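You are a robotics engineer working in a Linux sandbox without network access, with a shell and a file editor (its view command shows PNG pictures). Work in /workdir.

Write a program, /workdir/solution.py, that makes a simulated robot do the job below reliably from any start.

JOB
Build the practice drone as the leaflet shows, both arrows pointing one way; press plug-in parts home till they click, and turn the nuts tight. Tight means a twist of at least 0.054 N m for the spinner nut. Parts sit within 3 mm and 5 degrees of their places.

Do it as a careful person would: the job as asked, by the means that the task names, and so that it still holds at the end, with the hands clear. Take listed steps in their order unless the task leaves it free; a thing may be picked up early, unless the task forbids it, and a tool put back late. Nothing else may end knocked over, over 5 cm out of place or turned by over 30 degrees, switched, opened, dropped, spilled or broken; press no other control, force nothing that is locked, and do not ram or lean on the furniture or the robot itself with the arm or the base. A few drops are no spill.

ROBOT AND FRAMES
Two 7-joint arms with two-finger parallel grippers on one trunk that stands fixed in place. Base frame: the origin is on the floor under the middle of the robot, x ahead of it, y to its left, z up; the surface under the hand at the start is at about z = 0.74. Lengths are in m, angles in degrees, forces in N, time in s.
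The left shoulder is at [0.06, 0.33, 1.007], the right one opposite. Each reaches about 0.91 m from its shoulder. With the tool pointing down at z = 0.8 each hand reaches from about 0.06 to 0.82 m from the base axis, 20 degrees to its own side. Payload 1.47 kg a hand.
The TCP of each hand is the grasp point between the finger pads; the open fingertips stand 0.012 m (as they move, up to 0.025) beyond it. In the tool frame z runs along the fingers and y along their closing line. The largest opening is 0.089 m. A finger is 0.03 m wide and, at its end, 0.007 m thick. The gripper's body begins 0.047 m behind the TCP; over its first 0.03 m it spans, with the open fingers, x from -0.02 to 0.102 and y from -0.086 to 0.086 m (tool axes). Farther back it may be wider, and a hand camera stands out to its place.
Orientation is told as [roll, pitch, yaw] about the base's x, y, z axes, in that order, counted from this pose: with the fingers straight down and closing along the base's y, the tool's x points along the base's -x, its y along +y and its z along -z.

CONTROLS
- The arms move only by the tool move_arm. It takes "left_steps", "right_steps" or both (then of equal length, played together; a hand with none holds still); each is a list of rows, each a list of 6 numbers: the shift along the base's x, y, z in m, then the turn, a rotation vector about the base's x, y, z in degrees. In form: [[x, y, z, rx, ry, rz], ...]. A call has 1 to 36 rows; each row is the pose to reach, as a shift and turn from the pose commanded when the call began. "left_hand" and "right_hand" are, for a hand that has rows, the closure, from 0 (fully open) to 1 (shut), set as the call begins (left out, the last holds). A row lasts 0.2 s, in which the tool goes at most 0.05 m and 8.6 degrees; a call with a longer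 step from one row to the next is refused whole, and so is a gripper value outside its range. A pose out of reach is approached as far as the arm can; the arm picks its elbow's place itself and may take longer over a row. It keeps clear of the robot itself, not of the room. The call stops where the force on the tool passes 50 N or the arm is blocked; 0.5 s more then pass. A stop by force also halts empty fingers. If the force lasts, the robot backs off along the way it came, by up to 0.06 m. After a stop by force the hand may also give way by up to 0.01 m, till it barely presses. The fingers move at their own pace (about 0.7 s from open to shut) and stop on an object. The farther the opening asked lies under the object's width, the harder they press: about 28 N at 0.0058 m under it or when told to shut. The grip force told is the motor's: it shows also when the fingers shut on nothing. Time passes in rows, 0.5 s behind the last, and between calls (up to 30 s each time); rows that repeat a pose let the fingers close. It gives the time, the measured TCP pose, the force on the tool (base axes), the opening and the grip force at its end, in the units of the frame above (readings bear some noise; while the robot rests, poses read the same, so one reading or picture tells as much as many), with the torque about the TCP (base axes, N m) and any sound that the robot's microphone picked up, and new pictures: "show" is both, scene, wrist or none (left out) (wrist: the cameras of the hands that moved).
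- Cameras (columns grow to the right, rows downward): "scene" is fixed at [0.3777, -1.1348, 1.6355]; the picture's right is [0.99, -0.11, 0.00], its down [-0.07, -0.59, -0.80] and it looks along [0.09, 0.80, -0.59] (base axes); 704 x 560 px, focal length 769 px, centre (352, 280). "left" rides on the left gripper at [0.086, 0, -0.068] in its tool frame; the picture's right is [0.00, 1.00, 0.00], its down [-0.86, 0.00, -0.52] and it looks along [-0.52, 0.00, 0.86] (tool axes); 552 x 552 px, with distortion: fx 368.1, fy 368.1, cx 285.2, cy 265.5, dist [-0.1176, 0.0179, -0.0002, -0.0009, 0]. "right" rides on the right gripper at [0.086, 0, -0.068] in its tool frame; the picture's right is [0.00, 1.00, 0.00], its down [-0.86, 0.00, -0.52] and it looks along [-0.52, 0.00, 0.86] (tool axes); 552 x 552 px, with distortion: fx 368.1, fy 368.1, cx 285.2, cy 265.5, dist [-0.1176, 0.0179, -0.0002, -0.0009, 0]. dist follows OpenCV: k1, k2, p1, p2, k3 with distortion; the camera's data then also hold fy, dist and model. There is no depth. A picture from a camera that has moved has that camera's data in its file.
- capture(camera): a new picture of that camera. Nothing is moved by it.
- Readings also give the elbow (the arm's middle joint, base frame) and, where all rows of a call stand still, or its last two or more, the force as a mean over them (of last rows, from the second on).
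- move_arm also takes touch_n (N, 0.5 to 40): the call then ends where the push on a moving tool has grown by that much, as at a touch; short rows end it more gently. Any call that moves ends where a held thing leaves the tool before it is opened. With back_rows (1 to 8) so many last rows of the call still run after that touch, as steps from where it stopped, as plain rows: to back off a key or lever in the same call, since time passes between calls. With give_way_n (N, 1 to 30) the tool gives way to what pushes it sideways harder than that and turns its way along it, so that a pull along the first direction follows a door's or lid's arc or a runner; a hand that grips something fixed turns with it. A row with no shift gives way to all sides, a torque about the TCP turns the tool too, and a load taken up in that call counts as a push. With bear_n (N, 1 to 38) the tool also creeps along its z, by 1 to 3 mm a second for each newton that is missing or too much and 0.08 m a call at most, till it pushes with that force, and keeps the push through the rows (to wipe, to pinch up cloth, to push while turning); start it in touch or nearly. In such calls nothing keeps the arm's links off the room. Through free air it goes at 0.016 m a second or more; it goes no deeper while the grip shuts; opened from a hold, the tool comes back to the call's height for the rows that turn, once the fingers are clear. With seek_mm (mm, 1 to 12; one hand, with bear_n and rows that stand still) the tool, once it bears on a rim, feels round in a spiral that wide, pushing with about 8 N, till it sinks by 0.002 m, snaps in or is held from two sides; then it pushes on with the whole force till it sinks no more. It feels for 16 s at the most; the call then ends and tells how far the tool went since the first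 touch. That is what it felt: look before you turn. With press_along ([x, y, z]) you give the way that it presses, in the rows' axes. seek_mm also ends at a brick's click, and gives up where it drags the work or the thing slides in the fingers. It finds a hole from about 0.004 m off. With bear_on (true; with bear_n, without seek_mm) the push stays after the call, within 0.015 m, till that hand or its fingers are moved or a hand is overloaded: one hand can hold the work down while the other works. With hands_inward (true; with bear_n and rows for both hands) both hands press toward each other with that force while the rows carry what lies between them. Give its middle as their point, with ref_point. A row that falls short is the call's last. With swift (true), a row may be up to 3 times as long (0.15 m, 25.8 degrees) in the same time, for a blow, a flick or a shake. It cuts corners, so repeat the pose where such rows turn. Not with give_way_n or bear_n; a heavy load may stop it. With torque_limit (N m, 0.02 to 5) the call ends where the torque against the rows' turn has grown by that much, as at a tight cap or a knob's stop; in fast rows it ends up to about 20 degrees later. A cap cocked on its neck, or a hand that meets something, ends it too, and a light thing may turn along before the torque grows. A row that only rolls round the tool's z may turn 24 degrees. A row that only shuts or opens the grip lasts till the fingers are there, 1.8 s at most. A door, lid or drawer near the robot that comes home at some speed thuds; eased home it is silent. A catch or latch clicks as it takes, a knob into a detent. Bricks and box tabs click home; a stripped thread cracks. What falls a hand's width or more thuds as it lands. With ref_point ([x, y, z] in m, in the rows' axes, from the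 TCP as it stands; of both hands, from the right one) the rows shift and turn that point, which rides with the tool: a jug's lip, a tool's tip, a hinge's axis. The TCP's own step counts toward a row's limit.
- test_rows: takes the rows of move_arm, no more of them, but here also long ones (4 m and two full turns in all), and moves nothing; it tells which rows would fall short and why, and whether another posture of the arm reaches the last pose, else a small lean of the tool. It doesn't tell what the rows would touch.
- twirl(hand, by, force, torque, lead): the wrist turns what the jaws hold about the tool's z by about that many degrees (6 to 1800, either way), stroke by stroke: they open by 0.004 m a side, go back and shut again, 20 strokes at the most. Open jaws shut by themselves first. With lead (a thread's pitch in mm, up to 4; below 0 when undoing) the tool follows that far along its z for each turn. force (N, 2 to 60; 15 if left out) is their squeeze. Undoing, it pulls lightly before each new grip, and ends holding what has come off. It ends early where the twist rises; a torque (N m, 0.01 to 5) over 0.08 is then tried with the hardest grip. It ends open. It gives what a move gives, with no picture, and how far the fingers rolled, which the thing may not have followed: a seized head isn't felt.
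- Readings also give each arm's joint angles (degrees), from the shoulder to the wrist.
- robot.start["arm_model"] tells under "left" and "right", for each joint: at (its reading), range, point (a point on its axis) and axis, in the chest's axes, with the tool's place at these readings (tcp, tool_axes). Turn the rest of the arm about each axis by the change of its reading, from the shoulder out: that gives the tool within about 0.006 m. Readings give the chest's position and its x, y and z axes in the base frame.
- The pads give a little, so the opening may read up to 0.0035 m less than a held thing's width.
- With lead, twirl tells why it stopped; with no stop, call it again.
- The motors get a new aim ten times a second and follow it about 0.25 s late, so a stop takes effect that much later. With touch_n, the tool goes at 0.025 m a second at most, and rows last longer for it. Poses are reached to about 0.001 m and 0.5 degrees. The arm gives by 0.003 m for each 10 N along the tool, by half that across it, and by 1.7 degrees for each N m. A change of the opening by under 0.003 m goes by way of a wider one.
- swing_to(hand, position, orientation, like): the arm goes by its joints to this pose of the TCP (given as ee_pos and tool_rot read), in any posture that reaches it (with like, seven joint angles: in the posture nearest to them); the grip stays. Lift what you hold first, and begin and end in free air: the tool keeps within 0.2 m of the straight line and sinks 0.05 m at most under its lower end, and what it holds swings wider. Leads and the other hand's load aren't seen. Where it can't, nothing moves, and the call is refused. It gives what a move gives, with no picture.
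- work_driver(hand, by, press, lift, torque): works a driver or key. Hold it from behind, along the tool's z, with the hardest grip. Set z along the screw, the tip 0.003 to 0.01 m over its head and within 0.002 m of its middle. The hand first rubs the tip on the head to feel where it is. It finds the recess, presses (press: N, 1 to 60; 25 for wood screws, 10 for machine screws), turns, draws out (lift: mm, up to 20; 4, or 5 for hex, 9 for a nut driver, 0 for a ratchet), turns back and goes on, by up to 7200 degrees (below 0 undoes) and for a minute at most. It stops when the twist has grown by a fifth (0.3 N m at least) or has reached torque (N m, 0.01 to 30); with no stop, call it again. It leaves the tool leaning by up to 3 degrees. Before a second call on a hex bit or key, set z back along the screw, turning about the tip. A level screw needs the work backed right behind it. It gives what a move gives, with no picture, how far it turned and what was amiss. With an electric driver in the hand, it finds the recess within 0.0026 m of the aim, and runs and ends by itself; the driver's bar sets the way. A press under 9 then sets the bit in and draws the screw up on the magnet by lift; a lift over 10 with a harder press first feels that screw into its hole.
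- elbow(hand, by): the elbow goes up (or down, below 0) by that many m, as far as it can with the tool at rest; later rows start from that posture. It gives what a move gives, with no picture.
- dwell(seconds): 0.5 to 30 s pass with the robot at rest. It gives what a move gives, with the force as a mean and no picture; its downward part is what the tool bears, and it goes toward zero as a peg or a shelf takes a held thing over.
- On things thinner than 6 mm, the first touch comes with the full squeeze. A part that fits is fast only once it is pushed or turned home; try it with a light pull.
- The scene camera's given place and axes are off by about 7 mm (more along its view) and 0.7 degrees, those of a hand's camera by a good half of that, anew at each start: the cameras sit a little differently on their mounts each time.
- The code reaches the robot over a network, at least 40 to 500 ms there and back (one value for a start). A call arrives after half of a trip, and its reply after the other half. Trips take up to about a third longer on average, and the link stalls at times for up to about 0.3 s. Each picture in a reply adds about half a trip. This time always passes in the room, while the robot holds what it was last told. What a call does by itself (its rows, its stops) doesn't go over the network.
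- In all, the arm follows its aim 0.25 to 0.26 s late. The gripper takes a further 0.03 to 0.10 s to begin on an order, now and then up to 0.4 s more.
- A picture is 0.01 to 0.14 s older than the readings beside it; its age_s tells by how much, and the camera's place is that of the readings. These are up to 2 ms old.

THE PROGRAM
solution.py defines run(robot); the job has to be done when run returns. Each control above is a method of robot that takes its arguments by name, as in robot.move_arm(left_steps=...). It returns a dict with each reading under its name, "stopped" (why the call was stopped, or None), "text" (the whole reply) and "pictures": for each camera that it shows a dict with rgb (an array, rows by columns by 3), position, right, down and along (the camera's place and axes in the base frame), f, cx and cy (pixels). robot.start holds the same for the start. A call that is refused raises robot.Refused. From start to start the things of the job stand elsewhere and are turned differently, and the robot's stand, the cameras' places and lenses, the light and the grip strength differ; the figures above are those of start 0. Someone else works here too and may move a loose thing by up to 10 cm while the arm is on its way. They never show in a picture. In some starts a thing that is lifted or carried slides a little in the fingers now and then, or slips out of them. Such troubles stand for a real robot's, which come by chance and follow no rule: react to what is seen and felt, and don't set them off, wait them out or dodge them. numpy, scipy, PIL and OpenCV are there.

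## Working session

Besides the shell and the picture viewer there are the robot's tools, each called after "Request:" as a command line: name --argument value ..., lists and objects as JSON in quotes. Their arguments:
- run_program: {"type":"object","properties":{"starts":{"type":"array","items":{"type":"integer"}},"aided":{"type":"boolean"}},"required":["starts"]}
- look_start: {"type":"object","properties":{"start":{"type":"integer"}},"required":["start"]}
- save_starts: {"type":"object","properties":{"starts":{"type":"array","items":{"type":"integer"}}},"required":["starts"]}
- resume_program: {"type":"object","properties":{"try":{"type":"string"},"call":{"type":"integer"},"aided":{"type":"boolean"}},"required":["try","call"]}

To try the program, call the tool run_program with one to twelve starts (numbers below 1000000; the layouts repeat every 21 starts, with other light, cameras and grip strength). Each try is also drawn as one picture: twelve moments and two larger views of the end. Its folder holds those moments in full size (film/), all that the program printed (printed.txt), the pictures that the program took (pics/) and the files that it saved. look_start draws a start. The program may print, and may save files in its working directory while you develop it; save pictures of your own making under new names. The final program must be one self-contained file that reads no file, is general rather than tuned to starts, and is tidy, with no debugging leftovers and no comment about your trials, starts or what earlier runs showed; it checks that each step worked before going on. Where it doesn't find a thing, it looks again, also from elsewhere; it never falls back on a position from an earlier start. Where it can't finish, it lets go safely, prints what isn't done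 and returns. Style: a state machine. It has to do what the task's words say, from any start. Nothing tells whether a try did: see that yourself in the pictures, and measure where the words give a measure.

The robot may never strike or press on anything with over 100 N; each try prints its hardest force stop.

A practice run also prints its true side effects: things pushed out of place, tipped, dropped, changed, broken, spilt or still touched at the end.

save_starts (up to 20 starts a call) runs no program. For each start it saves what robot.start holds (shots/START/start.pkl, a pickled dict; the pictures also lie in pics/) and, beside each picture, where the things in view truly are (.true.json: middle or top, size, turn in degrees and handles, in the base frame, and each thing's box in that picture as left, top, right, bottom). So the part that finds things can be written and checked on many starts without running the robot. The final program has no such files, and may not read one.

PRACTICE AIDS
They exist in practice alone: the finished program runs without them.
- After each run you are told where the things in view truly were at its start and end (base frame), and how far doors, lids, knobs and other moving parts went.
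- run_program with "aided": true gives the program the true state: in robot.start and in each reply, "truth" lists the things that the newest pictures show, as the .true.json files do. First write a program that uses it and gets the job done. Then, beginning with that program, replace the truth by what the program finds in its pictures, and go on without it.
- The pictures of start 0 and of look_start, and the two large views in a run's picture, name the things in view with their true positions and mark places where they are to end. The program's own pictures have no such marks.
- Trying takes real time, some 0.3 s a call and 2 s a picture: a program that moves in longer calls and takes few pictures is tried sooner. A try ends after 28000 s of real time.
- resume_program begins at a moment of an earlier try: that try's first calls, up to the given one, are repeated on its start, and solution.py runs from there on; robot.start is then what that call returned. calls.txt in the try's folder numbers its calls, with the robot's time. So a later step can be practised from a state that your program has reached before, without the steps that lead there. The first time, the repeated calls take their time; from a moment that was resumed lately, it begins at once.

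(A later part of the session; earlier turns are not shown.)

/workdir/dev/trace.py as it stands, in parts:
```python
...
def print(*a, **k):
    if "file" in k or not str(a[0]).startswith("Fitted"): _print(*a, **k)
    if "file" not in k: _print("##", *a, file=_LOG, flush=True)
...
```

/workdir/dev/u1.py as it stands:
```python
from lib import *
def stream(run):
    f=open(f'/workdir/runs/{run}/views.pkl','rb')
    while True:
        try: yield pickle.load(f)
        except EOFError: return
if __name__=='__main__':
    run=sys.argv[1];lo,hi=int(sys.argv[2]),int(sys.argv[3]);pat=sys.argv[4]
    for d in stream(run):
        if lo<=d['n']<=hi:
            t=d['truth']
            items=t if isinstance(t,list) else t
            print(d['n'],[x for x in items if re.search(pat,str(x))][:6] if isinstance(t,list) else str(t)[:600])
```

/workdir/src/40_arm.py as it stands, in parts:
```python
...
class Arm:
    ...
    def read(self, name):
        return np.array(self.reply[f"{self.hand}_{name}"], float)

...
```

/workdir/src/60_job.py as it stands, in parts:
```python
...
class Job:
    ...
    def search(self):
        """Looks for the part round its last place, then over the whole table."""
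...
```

```bash
cd /workdir; cat src/50_plan.py; cat dev/build.sh; ls dev; ls runs/023_start40
```

```text
# ---------------------------------------------------------------- planning

SLACK = 12 * MM  # how much wider than a part the fingers open
UPRIGHT_REACH = 0.685  # from a shoulder, with the fingers straight down
CLEAR = 50 * MM  # how far the hand rises from a part that it has let go

Grip = namedtuple("Grip", "cost lean width pose")  # pose: the tool in the part's frame
Plan = namedtuple("Plan", "cost arm grip goal")


@functools.lru_cache(maxsize=None)
def grips(kind):
    """Ways to hold the part across its axis, the firmest first; lean is the angle of the fingers to that axis."""
    if kind.period in (0, 60):
        widths = dict.fromkeys(range(0, 360, 15), kind.widths[0])
    else:
        widths = {90 * i + half: width for i, width in enumerate(kind.widths) for half in (0, 180)}
    leans = {side * lean for side in (-1, 1) for lean in (0, 10, 20, 25, 30, 37, 45, 53, 60, 75, 90, 105, 127, 135, 143, 180)}
    found = []
    for heading, lean, bite, slide in itertools.product(widths, sorted(leans), (1, 0.5, 0), (0, -6, 6, -10, 10)):
        width = widths[heading]
        pose = tool_pose(Z * kind.band.mean(), heading, lean) @ shift([slide * MM, 0, bite * np.ptp(kind.band) / 2 - fingertip(width)])
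        found.append(Grip(0.5 * abs(lean) + 8 * (1 - bite) + 0.5 * abs(slide) + 200 * width, abs(lean), width, pose))
    return sorted(found, key=lambda grip: grip.cost)


def awkwardness(arm, tools, width, room, floor):
    """The cost of each pose of the tool at a part whose lowest point is at floor; infinite if it can't be taken."""
    tools = np.reshape(tools, (-1, 4, 4))
    cost = np.full(len(tools), np.inf)
    tips = gripper_points(round(width / MM))[0]
    fine = spread(tools, tips)[..., 2].min(axis=1) > floor + 0.9 * MM
    for opening in width + SLACK, width:
        fine[fine] = room.intrusion(tools[fine], opening) < 0
    cost[fine] = arm.strain(raised(tools[fine], CLEAR)) + 40 * room.crowding(tools[fine], width + SLACK)
    return cost


def holds_on(arm, part, room, most_lean):
    """The grips that this arm can take on the part where it is, the best first."""
    options = [grip for grip in grips(part.kind) if grip.lean <= most_lean]
    tools = part.pose @ np.array([grip.pose for grip in options])
    slant = np.degrees(np.arcsin(abs(tools[:, 2, 1])))
    widths, costs = np.array([grip.width for grip in options]), np.full(len(options), np.inf)
    for width in part.kind.widths:
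        chosen = (widths == width) & (slant < min(slant.min() + 10, 25)) & (tools[:, 2, 2] < -0.45)
        costs[chosen] = awkwardness(arm, tools[chosen], width, room, part.kind.bottom(part.pose)) + slant[chosen]
    holds = [grip._replace(cost=grip.cost + cost) for grip, cost in zip(options, costs) if cost < np.inf]
    return sorted(holds, key=lambda grip: grip.cost)


def handy(arms, part, room):
    """Whether the part is easy to pick up."""
    return any(grip.cost < 25 for arm in arms for grip in holds_on(arm, part, room, 30))


def plan_move(kind, holds, goals, room):
    """The best arm, grip and goal, from each arm's holds; None if there is none."""
    best, goals = Plan(np.inf, None, None, None), np.array(goals)
    floors = np.array([max(kind.bottom(goal) - 4 * MM * (goal[2, 3] < TABLE + 0.02), TABLE) for goal in goals])
    for arm, options in holds.items():
        for width in set(kind.widths):
            fitting = [grip for grip in options if grip.width == width]
            size = max(4, 200 // len(goals))
            for first in range(0, len(fitting), size):
                batch = fitting[first:first + size]
                if batch[0].cost >= best.cost:
                    break
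                tools = np.array([goals @ grip.pose for grip in batch])
                costs = awkwardness(arm, tools, width, room, np.tile(floors, len(batch))).reshape(len(batch), -1)
                costs += np.array([[grip.cost] for grip in batch])
                if costs.min() < best.cost:
                    i, j = np.unravel_index(costs.argmin(), costs.shape)
                    best = Plan(costs[i, j], arm, batch[i], goals[j])
    return best if best.arm else None


def seats(kind, seat):
    """The seat, in each of the turns in which the part fits it."""
    return [seat @ turn(Z * yaw) for yaw in range(0, 360, kind.period or 15)]


def plan_fitting(arms, part, seat, room):
    """A way to bring the part to its seat in one go. A nut has to be held along its axis to be turned."""
    most_lean = {NUT: 0, MAST: 75}.get(part.kind, 30)
    if tilt(part.pose) > 30 and part.kind is not MAST:
        return None
    return plan_move(part.kind, {arm: holds_on(arm, part, room, most_lean) for arm in arms}, seats(part.kind, seat), room)


def free_spots(part, space, givers, takers):
    """Bare spots for the part that a giver and a taker reach, the roomy and near ones first."""
    radius = length(part.kind.points[:, :2]).max()
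    give, take = (np.min([abs(arm.distance(CHART) - 0.47) for arm in arms], axis=0) for arms in (givers, takers))
    merit = np.minimum(space - radius, 0.05) - 0.08 * length(CHART - place(part.pose)) - 0.05 * np.maximum(give, take)
    merit[(space < min(radius, 0.03) + 0.015) | (give > 0.28) | (take > UPRIGHT_REACH - 0.48)] = -np.inf
    while merit.max() > -np.inf:
        spot = CHART[np.unravel_index(merit.argmax(), merit.shape)]
        merit[length(CHART - spot) < 0.06] = -np.inf
        yield spot


def stances(part, space, spot, remaining, gap):
    """The part over the spot, in all turns that there is space for, raised toward upright till that much tilt remains."""
    axis = unit(np.cross(part.pose[:3, 2], Z)) if tilt(part.pose) < 170 else part.pose[:3, 0]
    attitude = turn(axis * (tilt(part.pose) - remaining)) @ moved_to(part.pose, 0) @ shift(-part.kind.middle)
    poses = [part.kind.set_on(shift(spot) @ turn(Z * yaw) @ attitude, TABLE + gap) for yaw in range(0, 360, 30)]
    return [pose for pose in poses if under(space, apply(pose, part.kind.points)).min() > 0.012]


def plan_relay(part, holds, takers, room, space, useful):
    """A way to stand the part on a free spot, in a pose that is useful; else to leave it handier than it is."""
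    givers = [arm for arm in holds if holds[arm]]
    spots = list(itertools.islice(free_spots(part, space, givers, takers), 14)) if givers else []
    slope, second_best = tilt(part.pose), None
    ways = [(0, 0)] if slope < 30 else [(0, 0), (0, 4 * MM), (15, 2 * MM), (slope, 0)] if slope < 135 else [(90, 0), (slope, 0)]
    for (remaining, gap), spot in itertools.product(ways, spots):
        goals = stances(part, space, spot, remaining, gap)
        if remaining > 30:
            nearest = min(givers, key=lambda arm: arm.distance(spot))
            goals.sort(key=lambda goal: goal[:3, 2] @ (spot - nearest.shoulder))
            del goals[2:]
        plan = goals and plan_move(part.kind, holds, goals, room)
        if plan and (slope > 30 or useful(Part(part.kind, plan.goal))):
            return plan
        second_best = second_best or plan
    return second_best or None


def frame_grips():
    """The tool holding the frame by its battery tray or by one of its arms."""
    handles = [(np.array([0, y, 31.5]), 90, 41.8) for y in (-12, -45)]
    handles += [(apply(turn(Z * angle), [0, out, 19]), angle + 90, 16.4) for angle in ARM_ANGLES.values() for out in (72, 113)]
    return [Grip(0.2 * length(point) + abs(lean), abs(lean), width * MM,
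                 tool_pose(point * MM, heading + half, lean) @ shift(-Z * fingertip(width * MM)))
            for point, heading, width in handles for half in (0, 180) for lean in (0, -15, 15)]


SOCKET_POINTS = np.array(list(SOCKETS.values())) * MM


def overreach(arms, frames):
    """For each pose of the frame, arm and socket: how far the socket is beyond that arm's reach."""
    return np.stack([arm.distance(spread(frames, SOCKET_POINTS)) for arm in arms], axis=1) - UPRIGHT_REACH


def plan_slide(arms, frame, ground, loose):
    """Where to slide the frame so that every socket is in reach, and the loose parts that are in the way."""
    steps = np.array([(x, y, 0, 0, 0, yaw) for x in np.arange(-0.24, 0.01, 0.015) for y in np.arange(-0.15, 0.16, 0.015)
                      for yaw in range(-40, 41, 10)])
    beyond = overreach(arms, [nudged(frame, step) for step in steps])
    fine = beyond.min(axis=1).max(axis=1) < -8 * MM
    steps, beyond = steps[fine], beyond[fine]
    paths = np.array([[nudged(frame, step * share) for share in np.linspace(0.1, 1, 10)] for step in steps])
    costs = (beyond > 0).sum(axis=(1, 2)) + 20 * np.maximum(beyond - 0.08, 0).sum(axis=(1, 2))
    costs += 10 * length(steps[:, :3]) + abs(steps[:, 5]) / 30
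    space = Room(ground, []).clearance()
    least = np.minimum(under(space, apply(frame, SOCKET_POINTS)) - CELL, 0.025)
    costs[(under(space, spread(paths, SOCKET_POINTS)) < least).reshape(len(steps), -1).any(axis=1)] = np.inf
    shape = distance_to(relief([Seen(FRAME.solids, frame)]))
    backs = frame @ np.linalg.inv(paths)
    blocking = []
    for part in loose:
        points = apply(part.pose, part.kind.points)
        points = points[ConvexHull(points[:, :2]).vertices]
        gaps = under(shape, spread(backs, points)).reshape(len(steps), -1).min(axis=1)
        blocking.append(gaps < min(under(shape, points).min() - CELL, 0.015))
        costs += blocking[-1] * (12 if part.kind is MAST else 3)
    if costs.min(initial=np.inf) == np.inf:
        raise Setback("the frame can't be brought into reach")
    return paths[costs.argmin(), -1], [part for part, blocks in zip(loose, blocking) if blocks[costs.argmin()]]


def aimed_at(target, distance, heading, lean):
    """The pose of the tool in which its camera looks at the target from that distance."""
    pose = tool_pose(np.zeros(3), heading, lean)
    return moved_to(pose, target - apply(pose @ MOUNT, Z * distance))


def viewpoints(arm, target, distance, room, things):
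    """Two poses from which the camera sees the target: from above, and well to one side of that."""
    poses = np.array([aimed_at(target, distance * farther, arm.azimuth(target) + heading, lean)
                      for farther in (1, 1.3, 1.7) for heading in range(-120, 121, 30) for lean in (0, 31, 55)])
    eyes = (poses @ MOUNT)[:, :3, 3]
    costs = arm.strain(poses) + 100 * length(eyes - target)
    costs[room.intrusion(poses, OPEN) > -0.02] = np.inf
    for thing in things:
        start = apply(inverse(thing.pose), target)
        for solid in thing.solids:
            costs += 20 * solid.hides(start, apply(inverse(thing.pose), eyes))
    first = (costs + 0.3 * angle_between(eyes - target, Z)).argmin()
    second = (costs + np.maximum(30 - angle_between(eyes - target, eyes[first] - target), 0)).argmin()
    return poses[[first, second]] if costs[first] < np.inf else []


#!/bin/bash
# build.sh [stop_after] [state file]
cd /workdir; cat src/*.py dev/trace.py > solution.py
echo "_STOP_AFTER = ${1:-99}" >> solution.py
if [ -n "$2" ]; then echo "_RESUME = '$(base64 -w0 $2)'" >> solution.py; else echo "_RESUME = None" >> solution.py; fi
python -m py_compile solution.py
base0.py
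build.sh
c1.py
c2.py
dry.py
e1.py
e10.py
e2.py
e3.py
e4.py
e5.py
e6.py
e7.py
e8.py
e9.py
ed.py
f1.py
f2.py
lib.py
mem.py
mont.py
nut.sh
pic.py
q.py
s1.py
shapes.py
t1.py
t2.py
t3.py
trace.py
u1.py
u2.py
u3.py
u4.py
u5.py
v0.py
v1.py
v2.py
v3.py
v4.py
v5.py
v6.py
x1.py
x2.py
x3.py
xr.sh
calls.txt
film
film.png
pics
printed.txt
solution.py
state_0061.pkz
state_0090.pkz
state_0117.pkz
state_0145.pkz
state_0172.pkz
state_0199.pkz
state_0229.pkz
state_0260.pkz
state_0288.pkz
state_0316.pkz
state_0341.pkz
state_0369.pkz
state_0396.pkz
state_0438.pkz
state_0479.pkz
state_0521.pkz
state_0548.pkz
state_0564.pkz
state_0590.pkz
state_0635.pkz
trace.txt
views.pkl
```

```bash
cd /workdir; cat runs/023_start40/printed.txt | head -60; cat dev/u4.py; cat dev/trace.py; cd dev; python u4.py 023_start40 green | tail -30
```

```text
Trying again: stopped in row 17 (right hand): the held thing left the tool; the commanded pose is now the measured one
Stopped: not all parts have stayed in their places. Not done: green motor on the green arm, orange propeller on the green arm, spinner nut on the green arm.
done 16/16 sim 2184.7 real 2822
from u1 import *
run=sys.argv[1];pat=sys.argv[2]
last={}
for d in stream(run):
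    for t in d['truth'] or []:
        if re.search(pat,t['name']):
            key=t['name']; v=(tuple(np.round(t['centre'],3)),t['yaw'],t['tilt'])
            seen=last.setdefault(key,[])
            if not any(np.linalg.norm(np.array(v[0])-s[0])<.003 and abs(v[1]-s[1])<5 for s in seen):
                seen.append(v); print(d['n'],key,*np.array(v[0]),v[1:])


# ================================================================ development tracing
import time as _time, pickle as _pickle, sys as _sys, base64 as _b64, zlib as _zlib, traceback as _tb
_LOG = open("trace.txt", "w"); _N = [0, 0]; _T0 = _time.time(); _JOB = []
np.set_printoptions(suppress=True, linewidth=200)
def _log(*a): print(*a, file=_LOG, flush=True)
_print = print
def print(*a, **k):
    if "file" in k or not str(a[0]).startswith("Fitted"): _print(*a, **k)
    if "file" not in k: _print("##", *a, file=_LOG, flush=True)
def _p(pose): return f"{((place(pose) - Z * TABLE) / MM).round(1)} y{bearing(pose[:3, 0]):.1f} t{min(tilt(pose), 180 - tilt(pose)):.1f}"
_call = Arm.call
def _traced_call(self, control, **k):
    n = len(self.sounds); _N[0] += 1
    try: r = _call(self, control, **k)
    except Setback as e:
        _N[0] -= 1; _log(f"  REFUSED {control} {e}"); raise
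    o = self.reply; rows = k.get(self.hand + "_steps")
    opts = {a.replace(self.hand + "_", ""): (round(b, 2) if isinstance(b, float) else b) for a, b in k.items() if not isinstance(b, list) and a != "hand"}
    extra = {a: b for a, b in o.items() if a not in ("stopped", "text", "time_s", "pictures", "truth") and not a.startswith(("left", "right", "chest", "stopped", "heard"))}
    if control == "move_arm" and len(rows) == 5 and not np.any(rows): extra["mean"] = self.read("mean force").tolist()
    _log(f"  {_N[0]} {o['time_s']} {self.hand[0]} {control[:5]}{len(rows) if rows else ''} {opts or ''} {_p(self.pose)} F{self.read('contact_force')} w{self.opening / MM:.1f} J={self.read('joint angles')[2:].round().astype(int)}", self.sounds[n:] or "", (r or "").split("; the commanded")[0].split("hand): ")[-1], extra or "")
    if o.get("pictures"):
        pic = dict(o["pictures"][self.hand]); pic["rgb"] = cv2.imencode(".jpg", pic["rgb"], [cv2.IMWRITE_JPEG_QUALITY, 98, cv2.IMWRITE_JPEG_SAMPLING_FACTOR, cv2.IMWRITE_JPEG_SAMPLING_FACTOR_444])[1]
        _pickle.dump(dict(n=_N[0], pic=pic, hand=self.hand, opening=self.opening, truth=o.get("truth"), state=_state(_JOB[0], False)), _VIEWS); _VIEWS.flush()
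    return r
_VIEWS = open("views.pkl", "wb")
Arm.call = _traced_call
_fit = fit
def fit(views, solids, pose, *a, **k):
    r = _fit(views, solids, pose, *a, **k); who = _sys._getframe(1).f_code.co_name
    if who != "examine":
        s = step_between(pose, r.pose); _log(f"     fit/{who} {r.score:.2f} n{r.count} d{(s[:3] / MM).round(1)}{s[3:].round(1)}")
    return r
_find = find
def find(kind, *a, **k):
    r = _find(kind, *a, **k); _log(f"     find {kind.name}:", [f"{f.score:.2f} {_p(f.pose)}" for f in r]); return r
_NAMES = {k.name: k for k in KINDS}
def _state(job, full=True):
    d = dict(frame=job.frame, done=[(s.kind.name, s.seat, s.arm) for s in job.done], todo=[(s.kind.name, s.seat, s.arm) for s in job.todo],
             loose=[(p.kind.name, p.pose) for p in job.loose], part=job.loose.index(job.part) if job.part in job.loose else None, held=job.held,
             arm=job.arms.index(job.arm), arms=[(a.lens.error, a.lens.gain, a.aim, None) for a in job.arms], n=_N[0])
    if full: d.update(ground=job.ground and job.ground.__dict__, start={k: job.arms[0].robot.start[k] for k in ("arm_model", "chest position")})
    return d
def _restore(job, d):
    job.frame, job.held = d["frame"], d["held"]
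    job.done, job.todo = ([Step(_NAMES[n], s, a) for n, s, a in d[key]] for key in ("done", "todo"))
    job.loose = [Part(_NAMES[n], p) for n, p in d["loose"]]; job.arm = job.arms[d["arm"]]; _N[0] = d["n"]
    job.part = None if d["part"] is None else job.loose[d["part"]]
    for a, v in zip(job.arms, d["arms"]): a.lens.error, a.lens.gain, a.aim, a.bias = v
    if d.get("ground"): job.ground = Ground.__new__(Ground); job.ground.__dict__.update(d["ground"])
def _wrap(name):
    f = getattr(Job, name)
    def g(self, *a, **k):
        if name == "choose":
            open(f"state_{_N[0]:04d}.pkz", "wb").write(_zlib.compress(_pickle.dumps(_state(self))))
            if len(self.done) >= _STOP_AFTER: return None
        t = _time.process_time()
        if name != "make_plan": _log(f"{name} [{self.part.kind.name if self.part else ''}] real {_time.time() - _T0:.0f}")
        r = f(self, *a, **k)
        if name == "make_plan":
            _log(f"     plan {self.errand} direct={self.direct}", r and f"{r.arm.hand} cost {r.cost:.0f} lean {r.grip.lean} w{r.grip.width / MM:.0f} from {_p(self.part.pose)} to {_p(r.goal)}", f"{_time.process_time() - t:.1f}s")
        return r
    setattr(Job, name, g)
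for _name in "survey choose slide_frame search make_plan inspect grasp carry set_down line_up insert set_nut return_to_nut tighten press_motor check recover put_back final_check".split():
    if hasattr(Job, _name): _wrap(_name)
def run(robot):
    if _RESUME:
        d = _pickle.loads(_zlib.decompress(_b64.b64decode(_RESUME)))
        for k, v in d["start"].items(): robot.start.setdefault(k, v)
    job = Job(robot); _JOB.append(job)
    if _RESUME:
        _restore(job, d); job.survey = lambda: job.choose
    try: job.run()
    except Exception: print(_tb.format_exc()[-900:])
    print(f"done {len(job.done)}/16 sim {job.arm.reply['time_s']} real {_time.time() - _T0:.0f}")
def _truth(job, tag):
    arm = job.arm
    ts = [t for t in arm.reply.get("truth") or [] if length(np.array(t["centre"][:2]) - place(job.frame @ job.done[-1].seat)[:2]) < .02 or "frame" in t["name"]]
    _log("   TRUTH", tag, [(t["name"][-5:], t["centre"], t["yaw"], t["tilt"]) for t in ts], [round(wrap(bearing((job.frame @ s.seat)[:3, 0]), 180)) for s in job.done if s.kind in PROPELLERS.values()])
_check = Job.check
def _checked(self):
    r = _check(self); _truth(self, "check"); return r
Job.check = _checked
4 green motor 0.643 0.466 0.763 (117.0, 0)
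187 green motor 0.644 0.467 0.795 (116.0, 0)
192 green motor 0.683 -0.068 0.827 (78.0, 0)
199 green motor 0.681 -0.066 0.794 (77.0, 0)
521 green motor 0.739 -0.08 0.754 (111.0, 90)
```

```bash
cd /workdir; grep -n "##" runs/023_start40/trace.txt; awk '/^  479 /,/^  530 /' runs/023_start40/trace.txt | cut -c1-230
```

```text
125:## Fitted: flight controller
175:## Fitted: canopy
226:## Fitted: battery
276:## Fitted: red motor on the red arm
326:## Fitted: green motor on the green arm
379:## Fitted: blue motor on the blue arm
437:## Fitted: yellow motor on the yellow arm
488:## Fitted: antenna mast
539:## Fitted: black propeller on the red arm
587:## Fitted: black propeller on the blue arm
638:## Fitted: orange propeller on the green arm
688:## Fitted: orange propeller on the yellow arm
755:## Fitted: spinner nut on the red arm
821:## Fitted: spinner nut on the green arm
888:## Fitted: spinner nut on the blue arm
919:## Trying again: stopped in row 17 (right hand): the held thing left the tool; the commanded pose is now the measured one
1070:## Fitted: spinner nut on the yellow arm
1160:## Stopped: not all parts have stayed in their places. Not done: green motor on the green arm, orange propeller on the green arm, spinner nut on the green arm.
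1164:## done 16/16 sim 2184.7 real 2822
  479 1424.9 r move_1 {'show': 'wrist'} [681.6 -67.2 136.8] y53.1 t0.1 F[-0.3 -0.3  0.6] w20.0 J=[ 13  63 -10  70 -26]   
     fit/track_frame 0.79 n263 d[0.5 0.  0. ][0.  0.  0.2]
     fit/seen_at_seat 0.92 n36 d[-0.  -0.   0.3][0.  0.  1.7]
## Fitted: spinner nut on the green arm
   TRUTH check [('frame', [0.532, -0.072, 0.761], -43.0, 0), ('eller', [0.682, -0.067, 0.805], -51.0, 0), ('motor', [0.682, -0.067, 0.794], 78.0, 0), ('r nut', [0.682, -0.067, 0.821], -43.0, 0)] [-43, -43, -52, -43]
choose [spinner nut] real 1927
inspect [spinner nut] real 1927
     plan fit direct=True right cost 3 lean 0 w16 from [ 461.6 -539.5    0. ] y-50.7 t0.0 to [ 538.2 -221.7   69.5] y-12.9 t0.0 0.2s
  480 1430.2 r move_20 {'hand': 0.0} [ 502.2 -457.9  102.7] y-13.8 t0.2 F[ 0.2  0.4 -0.3] w88.8 J=[ -6 129   2  42  -4]   
  481 1432.6 r move_8 {'hand': 0.0} [ 465.4 -542.1   94.5] y-27.7 t0.2 F[1.6 0.4 0.7] w88.8 J=[-12 130   3  41  -2]   
  482 1433.7 r move_1 {'show': 'wrist'} [ 465.4 -541.8   94.6] y-27.6 t0.2 F[-0.6  0.3 -0.4] w88.8 J=[-12 130   3  41  -2]   
  483 1438.7 r move_20 {'hand': 0.0} [ 459.7 -501.    93.6] y-86.8 t30.7 F[ 0.4  1.  -0.5] w88.8 J=[-12 140 -51  38 115]   
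  484 1439.7 r move_1 {'hand': 0.0} [ 459.9 -500.    93.5] y-87.3 t30.7 F[-0.1 -0.5  0. ] w88.8 J=[-12 140 -50  38 115]   
  485 1441.1 r move_3 {'hand': 0.0} [ 460.1 -500.    86.3] y-87.2 t30.7 F[-0.8  0.7  0.5] w88.8 J=[-12 140 -51  38 116]   
  486 1442.2 r move_1 {'show': 'wrist'} [ 460.1 -500.    86.5] y-87.3 t30.7 F[ 0.9  0.  -0.1] w88.8 J=[-12 140 -51  38 116]   
     find spinner nut: ['0.75 [ 462.  -539.3    0. ] y45.4 t0.0']
     plan fit direct=True right cost 3 lean 0 w16 from [ 462.  -539.3    0. ] y45.4 t0.0 to [ 538.2 -221.7   69.5] y92.1 t0.0 0.1s
grasp [spinner nut] real 1942
  487 1444.1 r move_3  [ 460.2 -499.3   93.1] y-87.2 t30.7 F[-0.1  0.8  0.5] w88.8 J=[-12 140 -50  38 116]   
  488 1448.9 r move_20 {'hand': 0.68} [ 461.3 -539.1   93.9] y-30.5 t0.8 F[ 0.3 -0.8  0. ] w28.0 J=[-13 132   3  40   0]   
  489 1449.9 r move_1 {'hand': 0.68} [ 461.3 -538.9   93.6] y-30.0 t0.2 F[ 0.1 -0.2  0.6] w28.0 J=[-13 131   3  41   0]   
  490 1452.3 r move_8 {'hand': 0.68} [ 462.3 -540.7   63.2] y-30.1 t0.2 F[-0.2 -0.2  0.1] w28.0 J=[-12 132   5  36  -1]   
  491 1453.4 r move_1 {'show': 'wrist'} [ 462.3 -540.7   63.6] y-30.1 t0.2 F[ 0.1  0.1 -0.2] w28.0 J=[-12 132   5  36  -1]   
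     fit/grasp 0.65 n37 d[-0.4 -0.2  0. ][0. 0. 0.]
  492 1454.6 r move_1  [ 461.8 -539.1   63.5] y-29.6 t0.2 F[ 0.   0.5 -1. ] w28.0 J=[-12 132   5  36  -2]   
  493 1458.0 r move_13 {'touch_n': 5} [ 460.3 -539.    27.2] y-29.5 t0.2 F[ 0.9 -0.4  0. ] w28.0 J=[-11 133   7  30  -3]   
  494 1459.8 r move_4 {'hand': 1.0} [ 460.2 -539.1   27.2] y-29.6 t0.2 F[-0.4 -0.2  0.1] w15.5 J=[-11 133   7  30  -3]   
  495 1460.9 r move_1 {'show': 'wrist'} [ 460.2 -539.    27.2] y-29.5 t0.2 F[-0.4 -0.6 -0.2] w15.5 J=[-11 133   7  30  -3]   
     fit/grasp 0.90 n30 d[ 0.8 -0.2  0. ][-0.  -0.   0.1]
  496 1463.5 r move_8  [ 460.  -538.4   59.2] y-29.6 t0.2 F[ 0.4  0.2 -0.9] w15.5 J=[-12 132   5  35  -2]   
carry [spinner nut] real 1962
  497 1464.5 r move_1 {'show': 'wrist'} [ 460.  -538.3   59.1] y-29.6 t0.2 F[0.  0.2 0. ] w15.5 J=[-12 133   5  35  -2]   
     fit/track_held 0.87 n30 d[-0.  0.  0.][-0. -0. -0.]
     fit/track_held 0.87 n30 d[0.  0.  0.1][0. 0. 0.]
     fit/track_held 0.87 n30 d[-0.5  0.3 -0.4][0.4 0.6 0. ]
  498 1467.8 r move_11  [ 459.4 -540.1  126.7] y-29.6 t0.2 F[-0.8 -0.2 -0.2] w15.5 J=[-13 130   2  46   1]   
  499 1472.6 r move_20  [ 532.7 -246.4  128.1] y13.6 t0.4 F[ 0.4 -0.4 -0.6] w15.5 J=[  6 123  -2  48  -2]   
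  500 1474.4 r move_5  [ 538.5 -222.2  127.5] y17.4 t0.4 F[ 0.1 -0.7  0.1] w15.5 J=[  7 121  -2  48  -3]   
line_up [spinner nut] real 1979
  501 1475.5 r move_1 {'show': 'wrist'} [ 538.5 -222.5  127.5] y17.3 t0.4 F[0.  0.5 0.5] w15.5 J=[  7 121  -2  48  -3]   
     fit/track_held 0.87 n30 d[-0.  0.  0.][ 0.  0. -0.]
     fit/track_held 0.83 n30 d[0.  0.  0.1][0. 0. 0.]
     fit/track_held 0.45 n29 d[-12.4  -3.9  -2. ][-10.6  34.   -0.2]
     fit/track_frame 0.88 n298 d[-0.3  0.2  0. ][0.  0.  0.1]
set_nut [spinner nut] real 1981
  502 1477.8 r move_6  [ 535.8 -222.   110.9] y17.3 t0.4 F[-0.8 -1.   0. ] w15.5 J=[  7 122  -2  46  -3]   
  503 1481.2 r move_12 {'touch_n': 3} [ 536.4 -222.4  101.2] y17.3 t0.2 F[-0.3 -0.5  0. ] w15.5 J=[  7 122  -2  44  -3]  the force on the tool changed by as much as was asked 
tighten [spinner nut] real 1990
  504 1485.8 r twirl {'by': 900, 'force': 12, 'torque': 0.08, 'lead': 0.8} [ 536.3 -221.4  101. ] y-42.4 t0.1 F[0.5 0.9 0.2] w15.5 J=[  0 123   0  44  55] ['pop'] it has come off its thread and is still held {'fingers rolled': 60.
  505 1487.4 r move_3 {'hand': 0.73} [ 536.7 -221.5  101. ] y-42.8 t0.3 F[0.2 0.7 0. ] w23.8 J=[  0 122   0  44  55]   
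  506 1488.4 r move_1  [ 536.5 -222.8   99. ] y-42.8 t0.3 F[ 0.1 -0.1  0.1] w23.8 J=[  0 123   0  44  55]   
  507 1546.1 r twirl {'by': 900, 'force': 12, 'torque': 0.08, 'lead': 0.8} [ 538.  -222.1   96.8] y-42.8 t0.2 F[ 0.2  0.3 -0.3] w24.9 J=[  0 122   0  44  55] ['pop']  {'fingers rolled': 900.0, 'strokes': 7}
  508 1547.5 r move_3 {'hand': 0.73} [ 538.  -222.1   96.8] y-42.8 t0.2 F[ 0.4  0.5 -0.4] w24.2 J=[  0 122   0  44  55]   
  509 1548.6 r move_1  [ 537.6 -222.    98. ] y-42.8 t0.2 F[-0.7  0.6  1.7] w24.2 J=[  0 122   0  44  55]   
  510 1607.6 r twirl {'by': 900, 'force': 20, 'torque': 0.08, 'lead': 0.8} [ 536.8 -222.3   97.3] y-43.4 t0.3 F[-0.1  0.5 -0.3] w24.9 J=[-29 122  11  45  48]   {'fingers rolled': 900.0, 'strokes': 7}
  511 1609.1 r move_3 {'hand': 0.73} [ 536.8 -222.3   97.3] y-43.4 t0.3 F[-0.6 -0.2 -0.4] w24.9 J=[-29 122  11  45  48]   
  512 1610.1 r move_1  [ 536.8 -222.3   97.3] y-43.4 t0.3 F[-0.5  0.4 -0.1] w24.9 J=[-29 122  11  45  48]   
  513 1635.5 r twirl {'by': 900, 'force': 20, 'torque': 0.08, 'lead': 0.8} [ 536.5 -222.1   97.2] y-106.1 t0.1 F[ 0.6  0.3 -0.7] w24.9 J=[-36 122  14  45 109]  the twist at the wrist rose to the torque asked for {'fingers rolled':
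  514 1636.9 r move_3 {'hand': 0.73} [ 536.5 -222.    97.2] y-106.1 t0.1 F[-0.6 -0.6  0.5] w24.9 J=[-36 122  14  45 109]   
  515 1637.9 r move_1  [ 536.5 -221.6   98.1] y-106.1 t0.1 F[-0.1  0.9  0. ] w24.9 J=[-36 122  14  45 109]   
press_motor [spinner nut] real 2229
  516 1639.7 r move_4 {'hand': 1.0} [ 536.6 -221.6   98.2] y-106.1 t0.1 F[-0.5  0.1  0.4] w15.6 J=[-36 122  14  45 109]   
  517 1641.5 r move_5  [ 536.5 -221.8   99.1] y-102.8 t0.1 F[ 0.4  0.1 -1.1] w15.6 J=[-35 122  13  45 106]   
  518 1642.9 r move_3 {'hand': 0.77} [ 536.6 -221.7   99.2] y-102.8 t0.1 F[ 0.1  0.6 -0.2] w19.8 J=[-35 122  13  45 106]   
  519 1644.3 r move_3 {'bear_n': 10} [ 537.5 -221.6   93. ] y-102.8 t0.1 F[-3.9 -1.3 11.4] w20.7 J=[-35 122  14  44 105] ['snap']  
  520 1647.1 r move_10  [ 537.2 -222.1  137.2] y-102.8 t0.1 F[-0.4 -0.1  0.3] w19.5 J=[-37 120   9  50 109]   
check [spinner nut] real 2242
  521 1648.2 r move_1 {'show': 'wrist'} [ 537.1 -222.1  136.8] y-102.8 t0.1 F[ 0.2  0.  -0.9] w19.5 J=[-37 120   9  50 109]   
     fit/track_frame 0.86 n175 d[-0.3 -0.2  0. ][ 0.   0.  -0.2]
     fit/seen_at_seat 0.92 n36 d[0.  0.  0.2][ 0.   0.  -0.5]
## Fitted: spinner nut on the blue arm
   TRUTH check [('frame', [0.532, -0.072, 0.761], -43.0, 0), ('eller', [0.536, -0.222, 0.805], -46.0, 0), ('motor', [0.537, -0.222, 0.794], 137.0, 0), ('r nut', [0.537, -0.222, 0.821], -115.0, 0)] [-43, -43, -52, -43]
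choose [spinner nut] real 2244
inspect [spinner nut] real 2244
     plan fit direct=True right cost 6 lean 0 w16 from [ 436.4 -388.6    8. ] y-0.5 t0.0 to [382.1 -76.9  69.5] y92.0 t0.0 0.2s
  522 1653.5 r move_20 {'hand': 0.0} [ 442.8 -386.3  104.2] y-10.3 t0.3 F[-0.3  0.9 -0.1] w88.5 J=[-42 144  -6  40   6]   
  523 1654.8 r move_2 {'hand': 0.0} [ 441.1 -389.7  104.5] y-8.8 t0.2 F[ 0.5  0.6 -0.2] w88.5 J=[-43 144  -6  40   5]   
  524 1655.8 r move_1 {'show': 'wrist'} [ 441.3 -389.8  104.4] y-8.9 t0.2 F[ 0.6  0.  -0.6] w88.5 J=[-43 144  -6  40   5]   
  525 1660.8 r move_20 {'hand': 0.0} [ 421.5 -351.7   92.5] y-67.7 t30.5 F[-0.5 -0.1  0.3] w88.5 J=[ -7 154 -53  39 120]   
  526 1662.1 r move_2 {'hand': 0.0} [ 421.  -351.5   92. ] y-68.7 t31.2 F[-0.1  1.   0.2] w88.5 J=[ -7 154 -54  40 122]   
  527 1663.1 r move_1 {'show': 'wrist'} [ 421.1 -351.5   92. ] y-68.7 t31.1 F[-0.5 -0.6  0.1] w88.5 J=[ -7 154 -54  40 122]   
     find spinner nut: ['0.80 [ 436.7 -387.8    8. ] y-7.8 t0.0']
     plan fit direct=True right cost 6 lean 0 w16 from [ 436.7 -387.8    8. ] y-7.8 t0.0 to [382.1 -76.9  69.5] y92.0 t0.0 0.1s
grasp [spinner nut] real 2257
  528 1667.3 r move_14 {'hand': 0.68} [ 436.4 -388.    93.7] y-67.9 t0.3 F[ 0.  -1.2  0.5] w28.1 J=[-25 146  -3  38  62]   
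  529 1669.5 r move_7 {'hand': 0.68} [ 436.6 -388.    71.6] y-68.0 t0.2 F[-0.3 -1.6 -1.2] w28.1 J=[-25 147  -1  34  60]   
  530 1670.5 r move_1 {'show': 'wrist'} [ 436.4 -387.8   70.7] y-67.9 t0.3 F[-0.2  0.1  0.4] w28.1 J=[-25 147  -1  33  60]   
```

```bash
cd /workdir; awk '/^  455 /,/^  480 /' runs/023_start40/trace.txt | cut -c1-260; sed -n 478,483p runs/023_start40/calls.txt | cut -c1-400; cd dev; python pic.py 023_start40 479 501 521; cat pic.py
```

```text
  455 1234.8 r move_1 {'show': 'wrist'} [ 506.  -383.5   67.9] y-0.6 t0.0 F[ 0.1 -0.5 -0.1] w16.0 J=[ -4 133   1  36  -7]   
     fit/track_held 0.94 n31 d[-0. -0.  0.][ 0. -0.  0.]
     fit/track_held 0.94 n31 d[0. 0. 0.][0. 0. 0.]
     fit/track_held 0.97 n30 d[-0.4  0.  -0.4][-0.  -0.4 -0. ]
  456 1238.1 r move_11  [ 507.1 -383.1  130.2] y-0.6 t0.1 F[-0.4  0.1  0.4] w16.0 J=[ -4 130   0  47  -6]   
  457 1242.9 r move_20  [ 662.9 -105.   129.4] y15.1 t0.2 F[-0.7  0.5  0.7] w16.0 J=[ 7 77 -4 64  8]   
  458 1244.9 r move_6  [682.2 -66.9 130.1] y17.1 t0.1 F[0.3 0.2 0.9] w16.0 J=[ 7 63 -5 69  8]   
line_up [spinner nut] real 1646
  459 1245.9 r move_1 {'show': 'wrist'} [682.1 -67.1 130. ] y17.1 t0.1 F[-0.5 -0.2 -0.1] w16.0 J=[ 7 64 -5 69  8]   
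     fit/track_held 0.84 n31 d[0. 0. 0.][ 0. -0.  0.]
     fit/track_held 0.84 n31 d[ 0.   0.  -0.1][0. 0. 0.]
     fit/track_held 0.84 n31 d[-0.  -0.  -0.1][-0.1  0.4  0. ]
     fit/track_frame 0.92 n177 d[-0.   0.3  0. ][ 0.   0.  -0.1]
set_nut [spinner nut] real 1648
  460 1248.2 r move_6  [682.1 -66.9 111.9] y17.1 t0.2 F[ 0.3 -0.5  0.2] w16.0 J=[ 7 65 -5 67  8]   
  461 1251.3 r move_12 {'touch_n': 3} [682.5 -68.1 102.5] y17.1 t0.2 F[ 1.1  1.3 -0.8] w16.0 J=[ 7 66 -6 65  8]  the force on the tool changed by as much as was asked 
tighten [spinner nut] real 1656
  462 1254.5 r twirl {'by': 900, 'force': 12, 'torque': 0.08, 'lead': 0.8} [682.  -68.1 102.4] y15.3 t0.2 F[0.3 0.3 0.5] w16.0 J=[ 6 65 -5 66 10] ['pop'] it has come off its thread and is still held {'fingers rolled': 2.0, 'strokes': 1}
  463 1256.1 r move_3 {'hand': 0.73} [682.  -68.1 102.4] y15.3 t0.1 F[ 0.2  0.1 -0.3] w23.9 J=[ 6 65 -5 66 10]   
  464 1257.3 r move_2  [682.2 -68.4  98.8] y15.3 t0.1 F[-0.1  0.4  0.3] w23.9 J=[ 6 65 -5 66 10]   
  465 1315.9 r twirl {'by': 900, 'force': 12, 'torque': 0.08, 'lead': 0.8} [682.1 -67.3  97.2] y15.2 t0.6 F[-1.6 -0.5 -0.9] w24.9 J=[ 6 65 -5 66 10]   {'fingers rolled': 900.0, 'strokes': 7}
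  466 1317.3 r move_3 {'hand': 0.73} [682.1 -67.3  97.2] y15.2 t0.6 F[-0.3 -0.8 -0.4] w24.1 J=[ 6 65 -5 66 10]   
  467 1318.4 r move_1  [683.3 -67.6  98.3] y15.2 t0.1 F[-0.6  0.6 -0.2] w24.1 J=[ 6 65 -5 66 10]   
  468 1375.1 r twirl {'by': 900, 'force': 20, 'torque': 0.08, 'lead': 0.8} [682.2 -66.5  96.3] y15.3 t0.6 F[ 0.3 -0.1  0.1] w24.8 J=[ 6 66 -5 64 10]   {'fingers rolled': 900.0, 'strokes': 7}
  469 1376.5 r move_3 {'hand': 0.73} [682.2 -66.4  96.3] y15.3 t0.6 F[-0.7  1.   0.2] w24.8 J=[ 6 66 -5 64 10]   
  470 1377.6 r move_1  [682.3 -66.6  98.4] y15.3 t0.3 F[ 0.   0.5 -0.3] w24.8 J=[ 6 65 -5 66 10]   
  471 1411.6 r twirl {'by': 900, 'force': 20, 'torque': 0.08, 'lead': 0.8} [682.4 -66.1  98.1] y49.7 t0.4 F[ 0.8 -0.4 -0.4] w24.8 J=[ 12  64 -10  66 -22]  the twist at the wrist rose to the torque asked for {'fingers rolled': 375.0, 'strokes': 5}
  472 1413.0 r move_3 {'hand': 0.73} [682.4 -66.2  98.1] y49.7 t0.4 F[ 0.1 -0.5  0.1] w24.2 J=[ 12  64 -10  66 -22]   
  473 1414.1 r move_1  [682.4 -66.2  98.1] y49.7 t0.4 F[0.5 0.5 0.5] w24.2 J=[ 12  64 -10  66 -22]   
press_motor [spinner nut] real 1911
  474 1416.0 r move_4 {'hand': 1.0} [682.3 -66.1  98.3] y49.7 t0.3 F[ 0.2  0.2 -0.1] w16.1 J=[ 12  66 -10  66 -22]   
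  475 1417.8 r move_5  [682.4 -66.6  98.4] y53.1 t0.1 F[-1.2  0.5  0.4] w16.1 J=[ 12  65 -10  66 -25]   
  476 1419.5 r move_3 {'hand': 0.77} [682.4 -66.6  98.4] y53.1 t0.1 F[ 0.5  0.3 -1.1] w20.0 J=[ 12  65 -10  66 -25]   
  477 1420.9 r move_3 {'bear_n': 10} [683.3 -65.9  92.8] y53.1 t0.2 F[-3.4 -2.4  8.1] w20.0 J=[ 12  66 -11  65 -25] ['snap']  
  478 1423.8 r move_10  [681.6 -67.3 136.7] y53.1 t0.1 F[-0.1  0.2  0.1] w20.0 J=[ 13  63 -10  70 -26]   
check [spinner nut] real 1925
  479 1424.9 r move_1 {'show': 'wrist'} [681.6 -67.2 136.8] y53.1 t0.1 F[-0.3 -0.3  0.6] w20.0 J=[ 13  63 -10  70 -26]   
     fit/track_frame 0.79 n263 d[0.5 0.  0. ][0.  0.  0.2]
     fit/seen_at_seat 0.92 n36 d[-0.  -0.   0.3][0.  0.  1.7]
## Fitted: spinner nut on the green arm
   TRUTH check [('frame', [0.532, -0.072, 0.761], -43.0, 0), ('eller', [0.682, -0.067, 0.805], -51.0, 0), ('motor', [0.682, -0.067, 0.794], 78.0, 0), ('r nut', [0.682, -0.067, 0.821], -43.0, 0)] [-43, -43, -52, -43]
choose [spinner nut] real 1927
inspect [spinner nut] real 1927
     plan fit direct=True right cost 3 lean 0 w16 from [ 461.6 -539.5    0. ] y-50.7 t0.0 to [ 538.2 -221.7   69.5] y-12.9 t0.0 0.2s
  480 1430.2 r move_20 {'hand': 0.0} [ 502.2 -457.9  102.7] y-13.8 t0.2 F[ 0.2  0.4 -0.3] w88.8 J=[ -6 129   2  42  -4]   
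478 1423.8 s move_arm
479 1424.9 s move_arm
480 1430.2 s move_arm
481 1432.6 s move_arm
482 1433.7 s move_arm
483 1438.7 s move_arm
from u1 import *
run=sys.argv[1];ns=[int(x) for x in sys.argv[2:]];ims=[]
for d in stream(run):
    if d['n'] in ns:
        im=cv2.imdecode(d['pic']['rgb'],1)[:,:,::-1].copy();cv2.putText(im,str(d['n']),(5,20),0,.6,(0,255,255),2);ims.append(im)
    if d['n']>max(ns): break
k=min(3,len(ims));ims+=[ims[0]*0]*(-len(ims)%k)
cv2.imwrite('/workdir/tmp/p.png',np.vstack([np.hstack(ims[i:i+k]) for i in range(0,len(ims),k)]))
```

View /workdir/tmp/p.png

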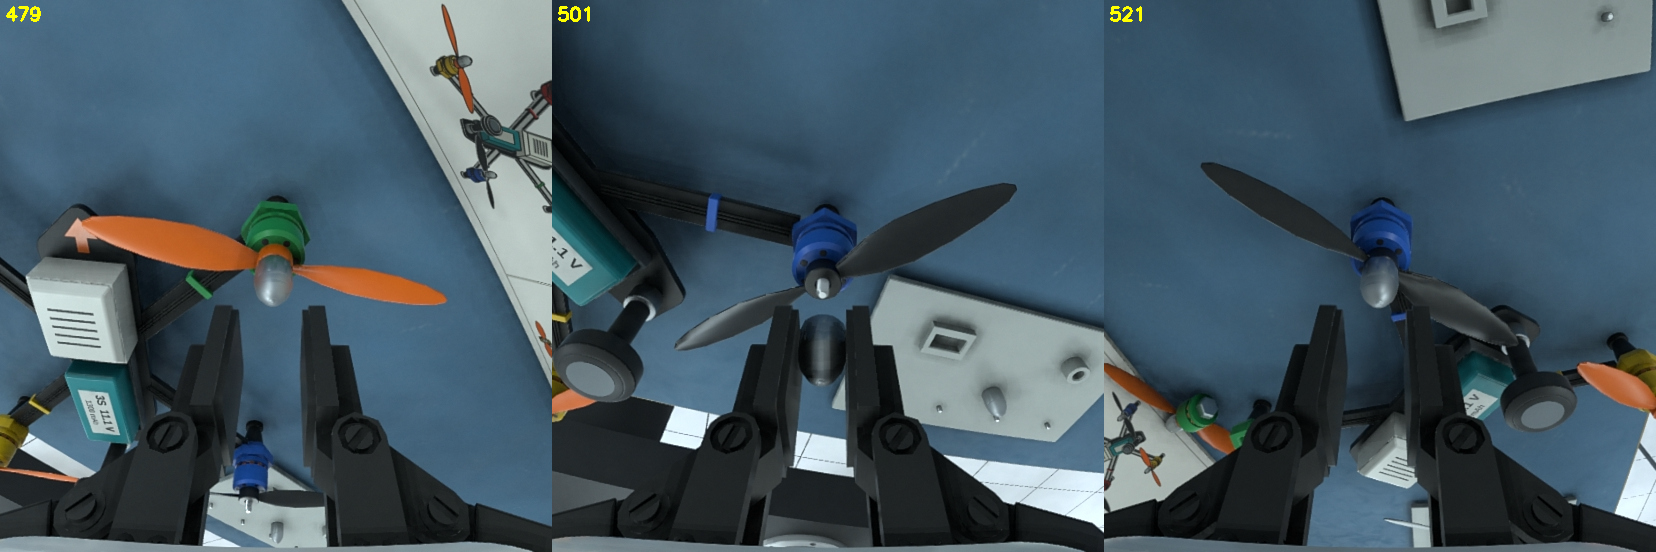

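```bash
cd /workdir; cat > dev/pops.py <<'E'
import re,sys,glob
for f in sorted(sum([glob.glob(f'/workdir/runs/{a}*/trace.txt') for a in sys.argv[1:]],[])):
    L=open(f).read().split('\n'); cur=None
    for l in L:
        if l.startswith('set_nut'): cur=[]
        if cur is not None:
            m=re.match(r'  (\d+) \S+ (\w) (\S+) (\{.*?\})? ?\[([^\]]*)\] y(\S+) t(\S+) F\[([^\]]*)\]',l)
            if m:
                snd=re.findall(r"'(pop|snap|click)'",l); p=[float(x) for x in m[5].split()]
                why=re.search(r"(it has come|the twist|force on the tool passed|[a-z ]*\d+ N)",l); r=re.search(r"rolled': ([\d.-]+)",l)
                if 'touch_n' in l or 'seek' in l: cur.append(f"{m[1]}{m[2]} {'seek' if 'seek' in l else 'set'} z{p[2]:.1f} F{m[8].split()} {snd or ''}"); p0=p
                elif m[3]=='twirl': cur.append(f"tw{float(r[1]) if r else 0:.0f}{'/'+why[1][:6] if why else ''}{''.join('*'+s for s in snd)}" + (f" d({p[0]-p0[0]:.1f},{p[1]-p0[1]:.1f})" if len(cur)<3 else ''))
                elif snd: cur.append(m[3]+''.join('*'+s for s in snd))
            if l.startswith(('##')): print(f.split('/')[3][:3],f.split('/')[3][9:],' | '.join(cur).replace("'",""), '' if 'Fitted' in l else l); cur=None
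E
python dev/pops.py 023 021 020 019 018
```

```text
021 21 140r set z100.7 F[-0.7, -0.2, 1.7]  | tw41/it has*pop d(-0.1,-0.2) | tw900 d(-0.2,-1.0) | tw900 | tw321/the tw | move_3*snap 
021 33 181l set z100.9 F[0.3, -0.4, 0.6] [pop] | tw900 d(0.5,1.7) | tw900 d(0.3,2.1) | tw361/the tw | move_3*snap 
023 25 477r set z101.2 F[0.5, -0.4, -0.5]  | tw114/it has*pop d(-0.5,-0.5) | tw60/  the  d(-1.2,0.0) | tw900/ the h | tw900/ the h | tw196/the tw | move_3*snap 
023 25 525l set z100.9 F[0.7, -0.4, 1.3] [pop] | tw900/ the h d(-0.6,0.3) | tw900/ the h d(0.2,0.1) | tw365/the tw | move_3*snap 
023 25 595l set z101.9 F[0.2, -0.3, -0.6] [pop] | 596l seek z98.7 F[-1.1, -1.7, 7.4]  | tw900/ the h d(-1.1,1.0) | tw900/ the h | tw371/the tw | move_3*snap 
023 25 637r set z101.4 F[0.1, -0.2, -0.1] [pop] | tw900/ the h d(-0.2,-0.5) | tw900/ the h d(0.3,0.0) | tw371/the tw | move_3*snap 
023 26 503r set z100.1 F[-1.1, -0.7, -0.2] [pop] | tw900 d(0.2,-0.7) | tw900 d(0.3,-1.1) | tw351/the tw | move_3*snap 
023 26 544r set z101.7 F[0.5, -0.5, -0.4]  | tw900*pop d(0.4,-0.1) | tw900 d(1.7,-0.4) | tw341/the tw | move_3*snap 
023 26 586l set z100.4 F[-0.7, 0., 0.] [pop] | tw900 d(-0.7,-1.6) | tw900 d(-1.7,-1.8) | tw332/the tw | move_3*snap 
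023 26 768l set z107.9 F[0.3, 0.2, 0.3] [pop] | tw900 d(-3.0,1.1) | tw900 d(-4.2,1.1) | tw312/the tw | move_3*snap 
023 27 475r set z102.6 F[0., -0.6, -0.5] [pop] | tw900 d(0.3,-0.7) | tw900 d(0.0,-0.7) | tw381/the tw | move_3*snap 
023 27 515r set z100.2 F[0., 0.4, 0.5]  | tw21/it has*pop d(-0.3,0.3) | tw900 d(5.6,2.3) | tw900 | tw341/the tw | move_3*snap 
023 27 557r set z101.5 F[0., -0.5, -0.4] [pop] | 558r seek z98.6 F[0.4, 1.5, 5.7]  | tw900 d(-1.9,-1.0) | tw900 | tw329/the tw | move_3*snap 
023 27 624r set z101.3 F[0.3, 0.1, 0.2]  | tw11/it has*pop d(0.1,0.4) | tw900 d(-0.2,-0.8) | tw900 | tw356/the tw | move_3*snap 
023 31 539r set z101.7 F[0.8, 0.5, 0.2] [pop] | tw900 d(0.3,0.4) | tw900 d(0.9,0.8) | tw371/the tw | move_3*snap 
023 31 580l set z100.2 F[-0.6, 0.3, 0.5] [pop] | tw900 d(3.9,-1.0) | tw900 d(3.3,-0.8) | tw351/the tw | move_3*snap 
023 31 651l set z101.1 F[0.3, 0.1, 0.]  | tw170/it has*pop d(0.2,0.0) | tw900 d(-1.0,2.3) | tw900 | tw141/the tw | move_3*snap 
023 31 722l set z100.4 F[-0.3, 0.3, 0.]  | tw31/it has*pop d(0.0,-0.3) | tw900 d(-0.8,0.4) | tw900 | tw332/the tw | move_3*snap 
023 34 431r set z101.1 F[-1., 0.4, 0.8]  | tw340/it has*pop d(-0.4,0.5) | tw900 d(0.9,0.3) | tw900 | tw22/the tw | move_3*snap 
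023 34 474r set z101.4 F[0.3, 0.3, 1.2] [pop] | 475r seek z98.4 F[-0.1, -0.7, 6.9]  | tw900 d(-2.3,-0.4) | tw900 | tw351/the tw | move_3*snap 
023 34 514r set z101.4 F[0.7, -0.8, -0.3] [pop] | tw900 d(0.1,-1.1) | tw900 d(-0.6,-1.1) | tw322/the tw | move_3*snap 
023 35 626r set z102.4 F[-0.3, -0.1, 0.2]  | tw107/it has*pop d(-0.3,-0.2) | tw900 d(-2.1,0.8) | tw900 | tw256/the tw | move_3*snap 
023 35 668r set z101.3 F[-0.5, 0.1, 2.7] [pop] | tw900 d(0.7,2.5) | tw900 d(0.2,2.1) | tw322/the tw | move_3*snap 
023 35 711l set z100.6 F[0.3, 0.5, 3.1] [pop] | tw900 d(0.4,0.3) | tw900 d(1.4,-0.7) | tw322/the tw | move_3*snap 
023 35 752r set z101.3 F[-1., -0.5, 0.4]  | tw190/it has*pop d(-1.9,-0.5) | tw900 d(-1.1,-0.4) | tw900 | tw142/the tw | move_3*snap 
023 39 488r set z100.4 F[0.2, -0.2, 0.] [pop] | tw900 d(0.6,-0.8) | tw900 d(0.9,-0.3) | tw341/the tw | move_3*snap 
023 39 527r set z100.6 F[-0.4, -0.8, 0.3]  | tw11/it has*pop d(-0.3,0.2) | tw900 d(-1.7,0.3) | tw900 | tw351/the tw | move_3*snap 
023 39 599l set z100.6 F[0.5, -0.6, 0.5]  | tw64/it has*pop d(-0.4,0.3) | tw900 d(-0.2,0.3) | tw900 | tw301/the tw | move_3*snap 
023 39 643r set z101.5 F[0.2, -1.1, 0.]  | tw160/it has*pop d(-0.5,0.7) | tw900 d(0.2,0.3) | tw900 | tw157/the tw | move_3*snap 
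023 40 423r set z102.6 F[0.4, 0.3, 0.2]  | tw900*pop d(3.7,2.0) | tw900 d(2.5,1.4) | tw396/the tw | move_3*snap 
023 40 461r set z102.5 F[1.1, 1.3, -0.8]  | tw2/it has*pop d(-0.5,0.0) | tw900 d(-0.4,0.8) | tw900 | tw375/the tw | move_3*snap 
023 40 503r set z101.2 F[-0.3, -0.5, 0.]  | tw60/it has*pop d(-0.1,1.0) | tw900*pop d(1.6,0.3) | tw900 | tw279/the tw | move_3*snap 
023 40 620r set z101.2 F[1.2, 0.9, 0.7] [pop] | tw900 d(-0.1,0.2) | tw900 d(-1.8,0.4) | tw322/the tw | move_3*snap 
```

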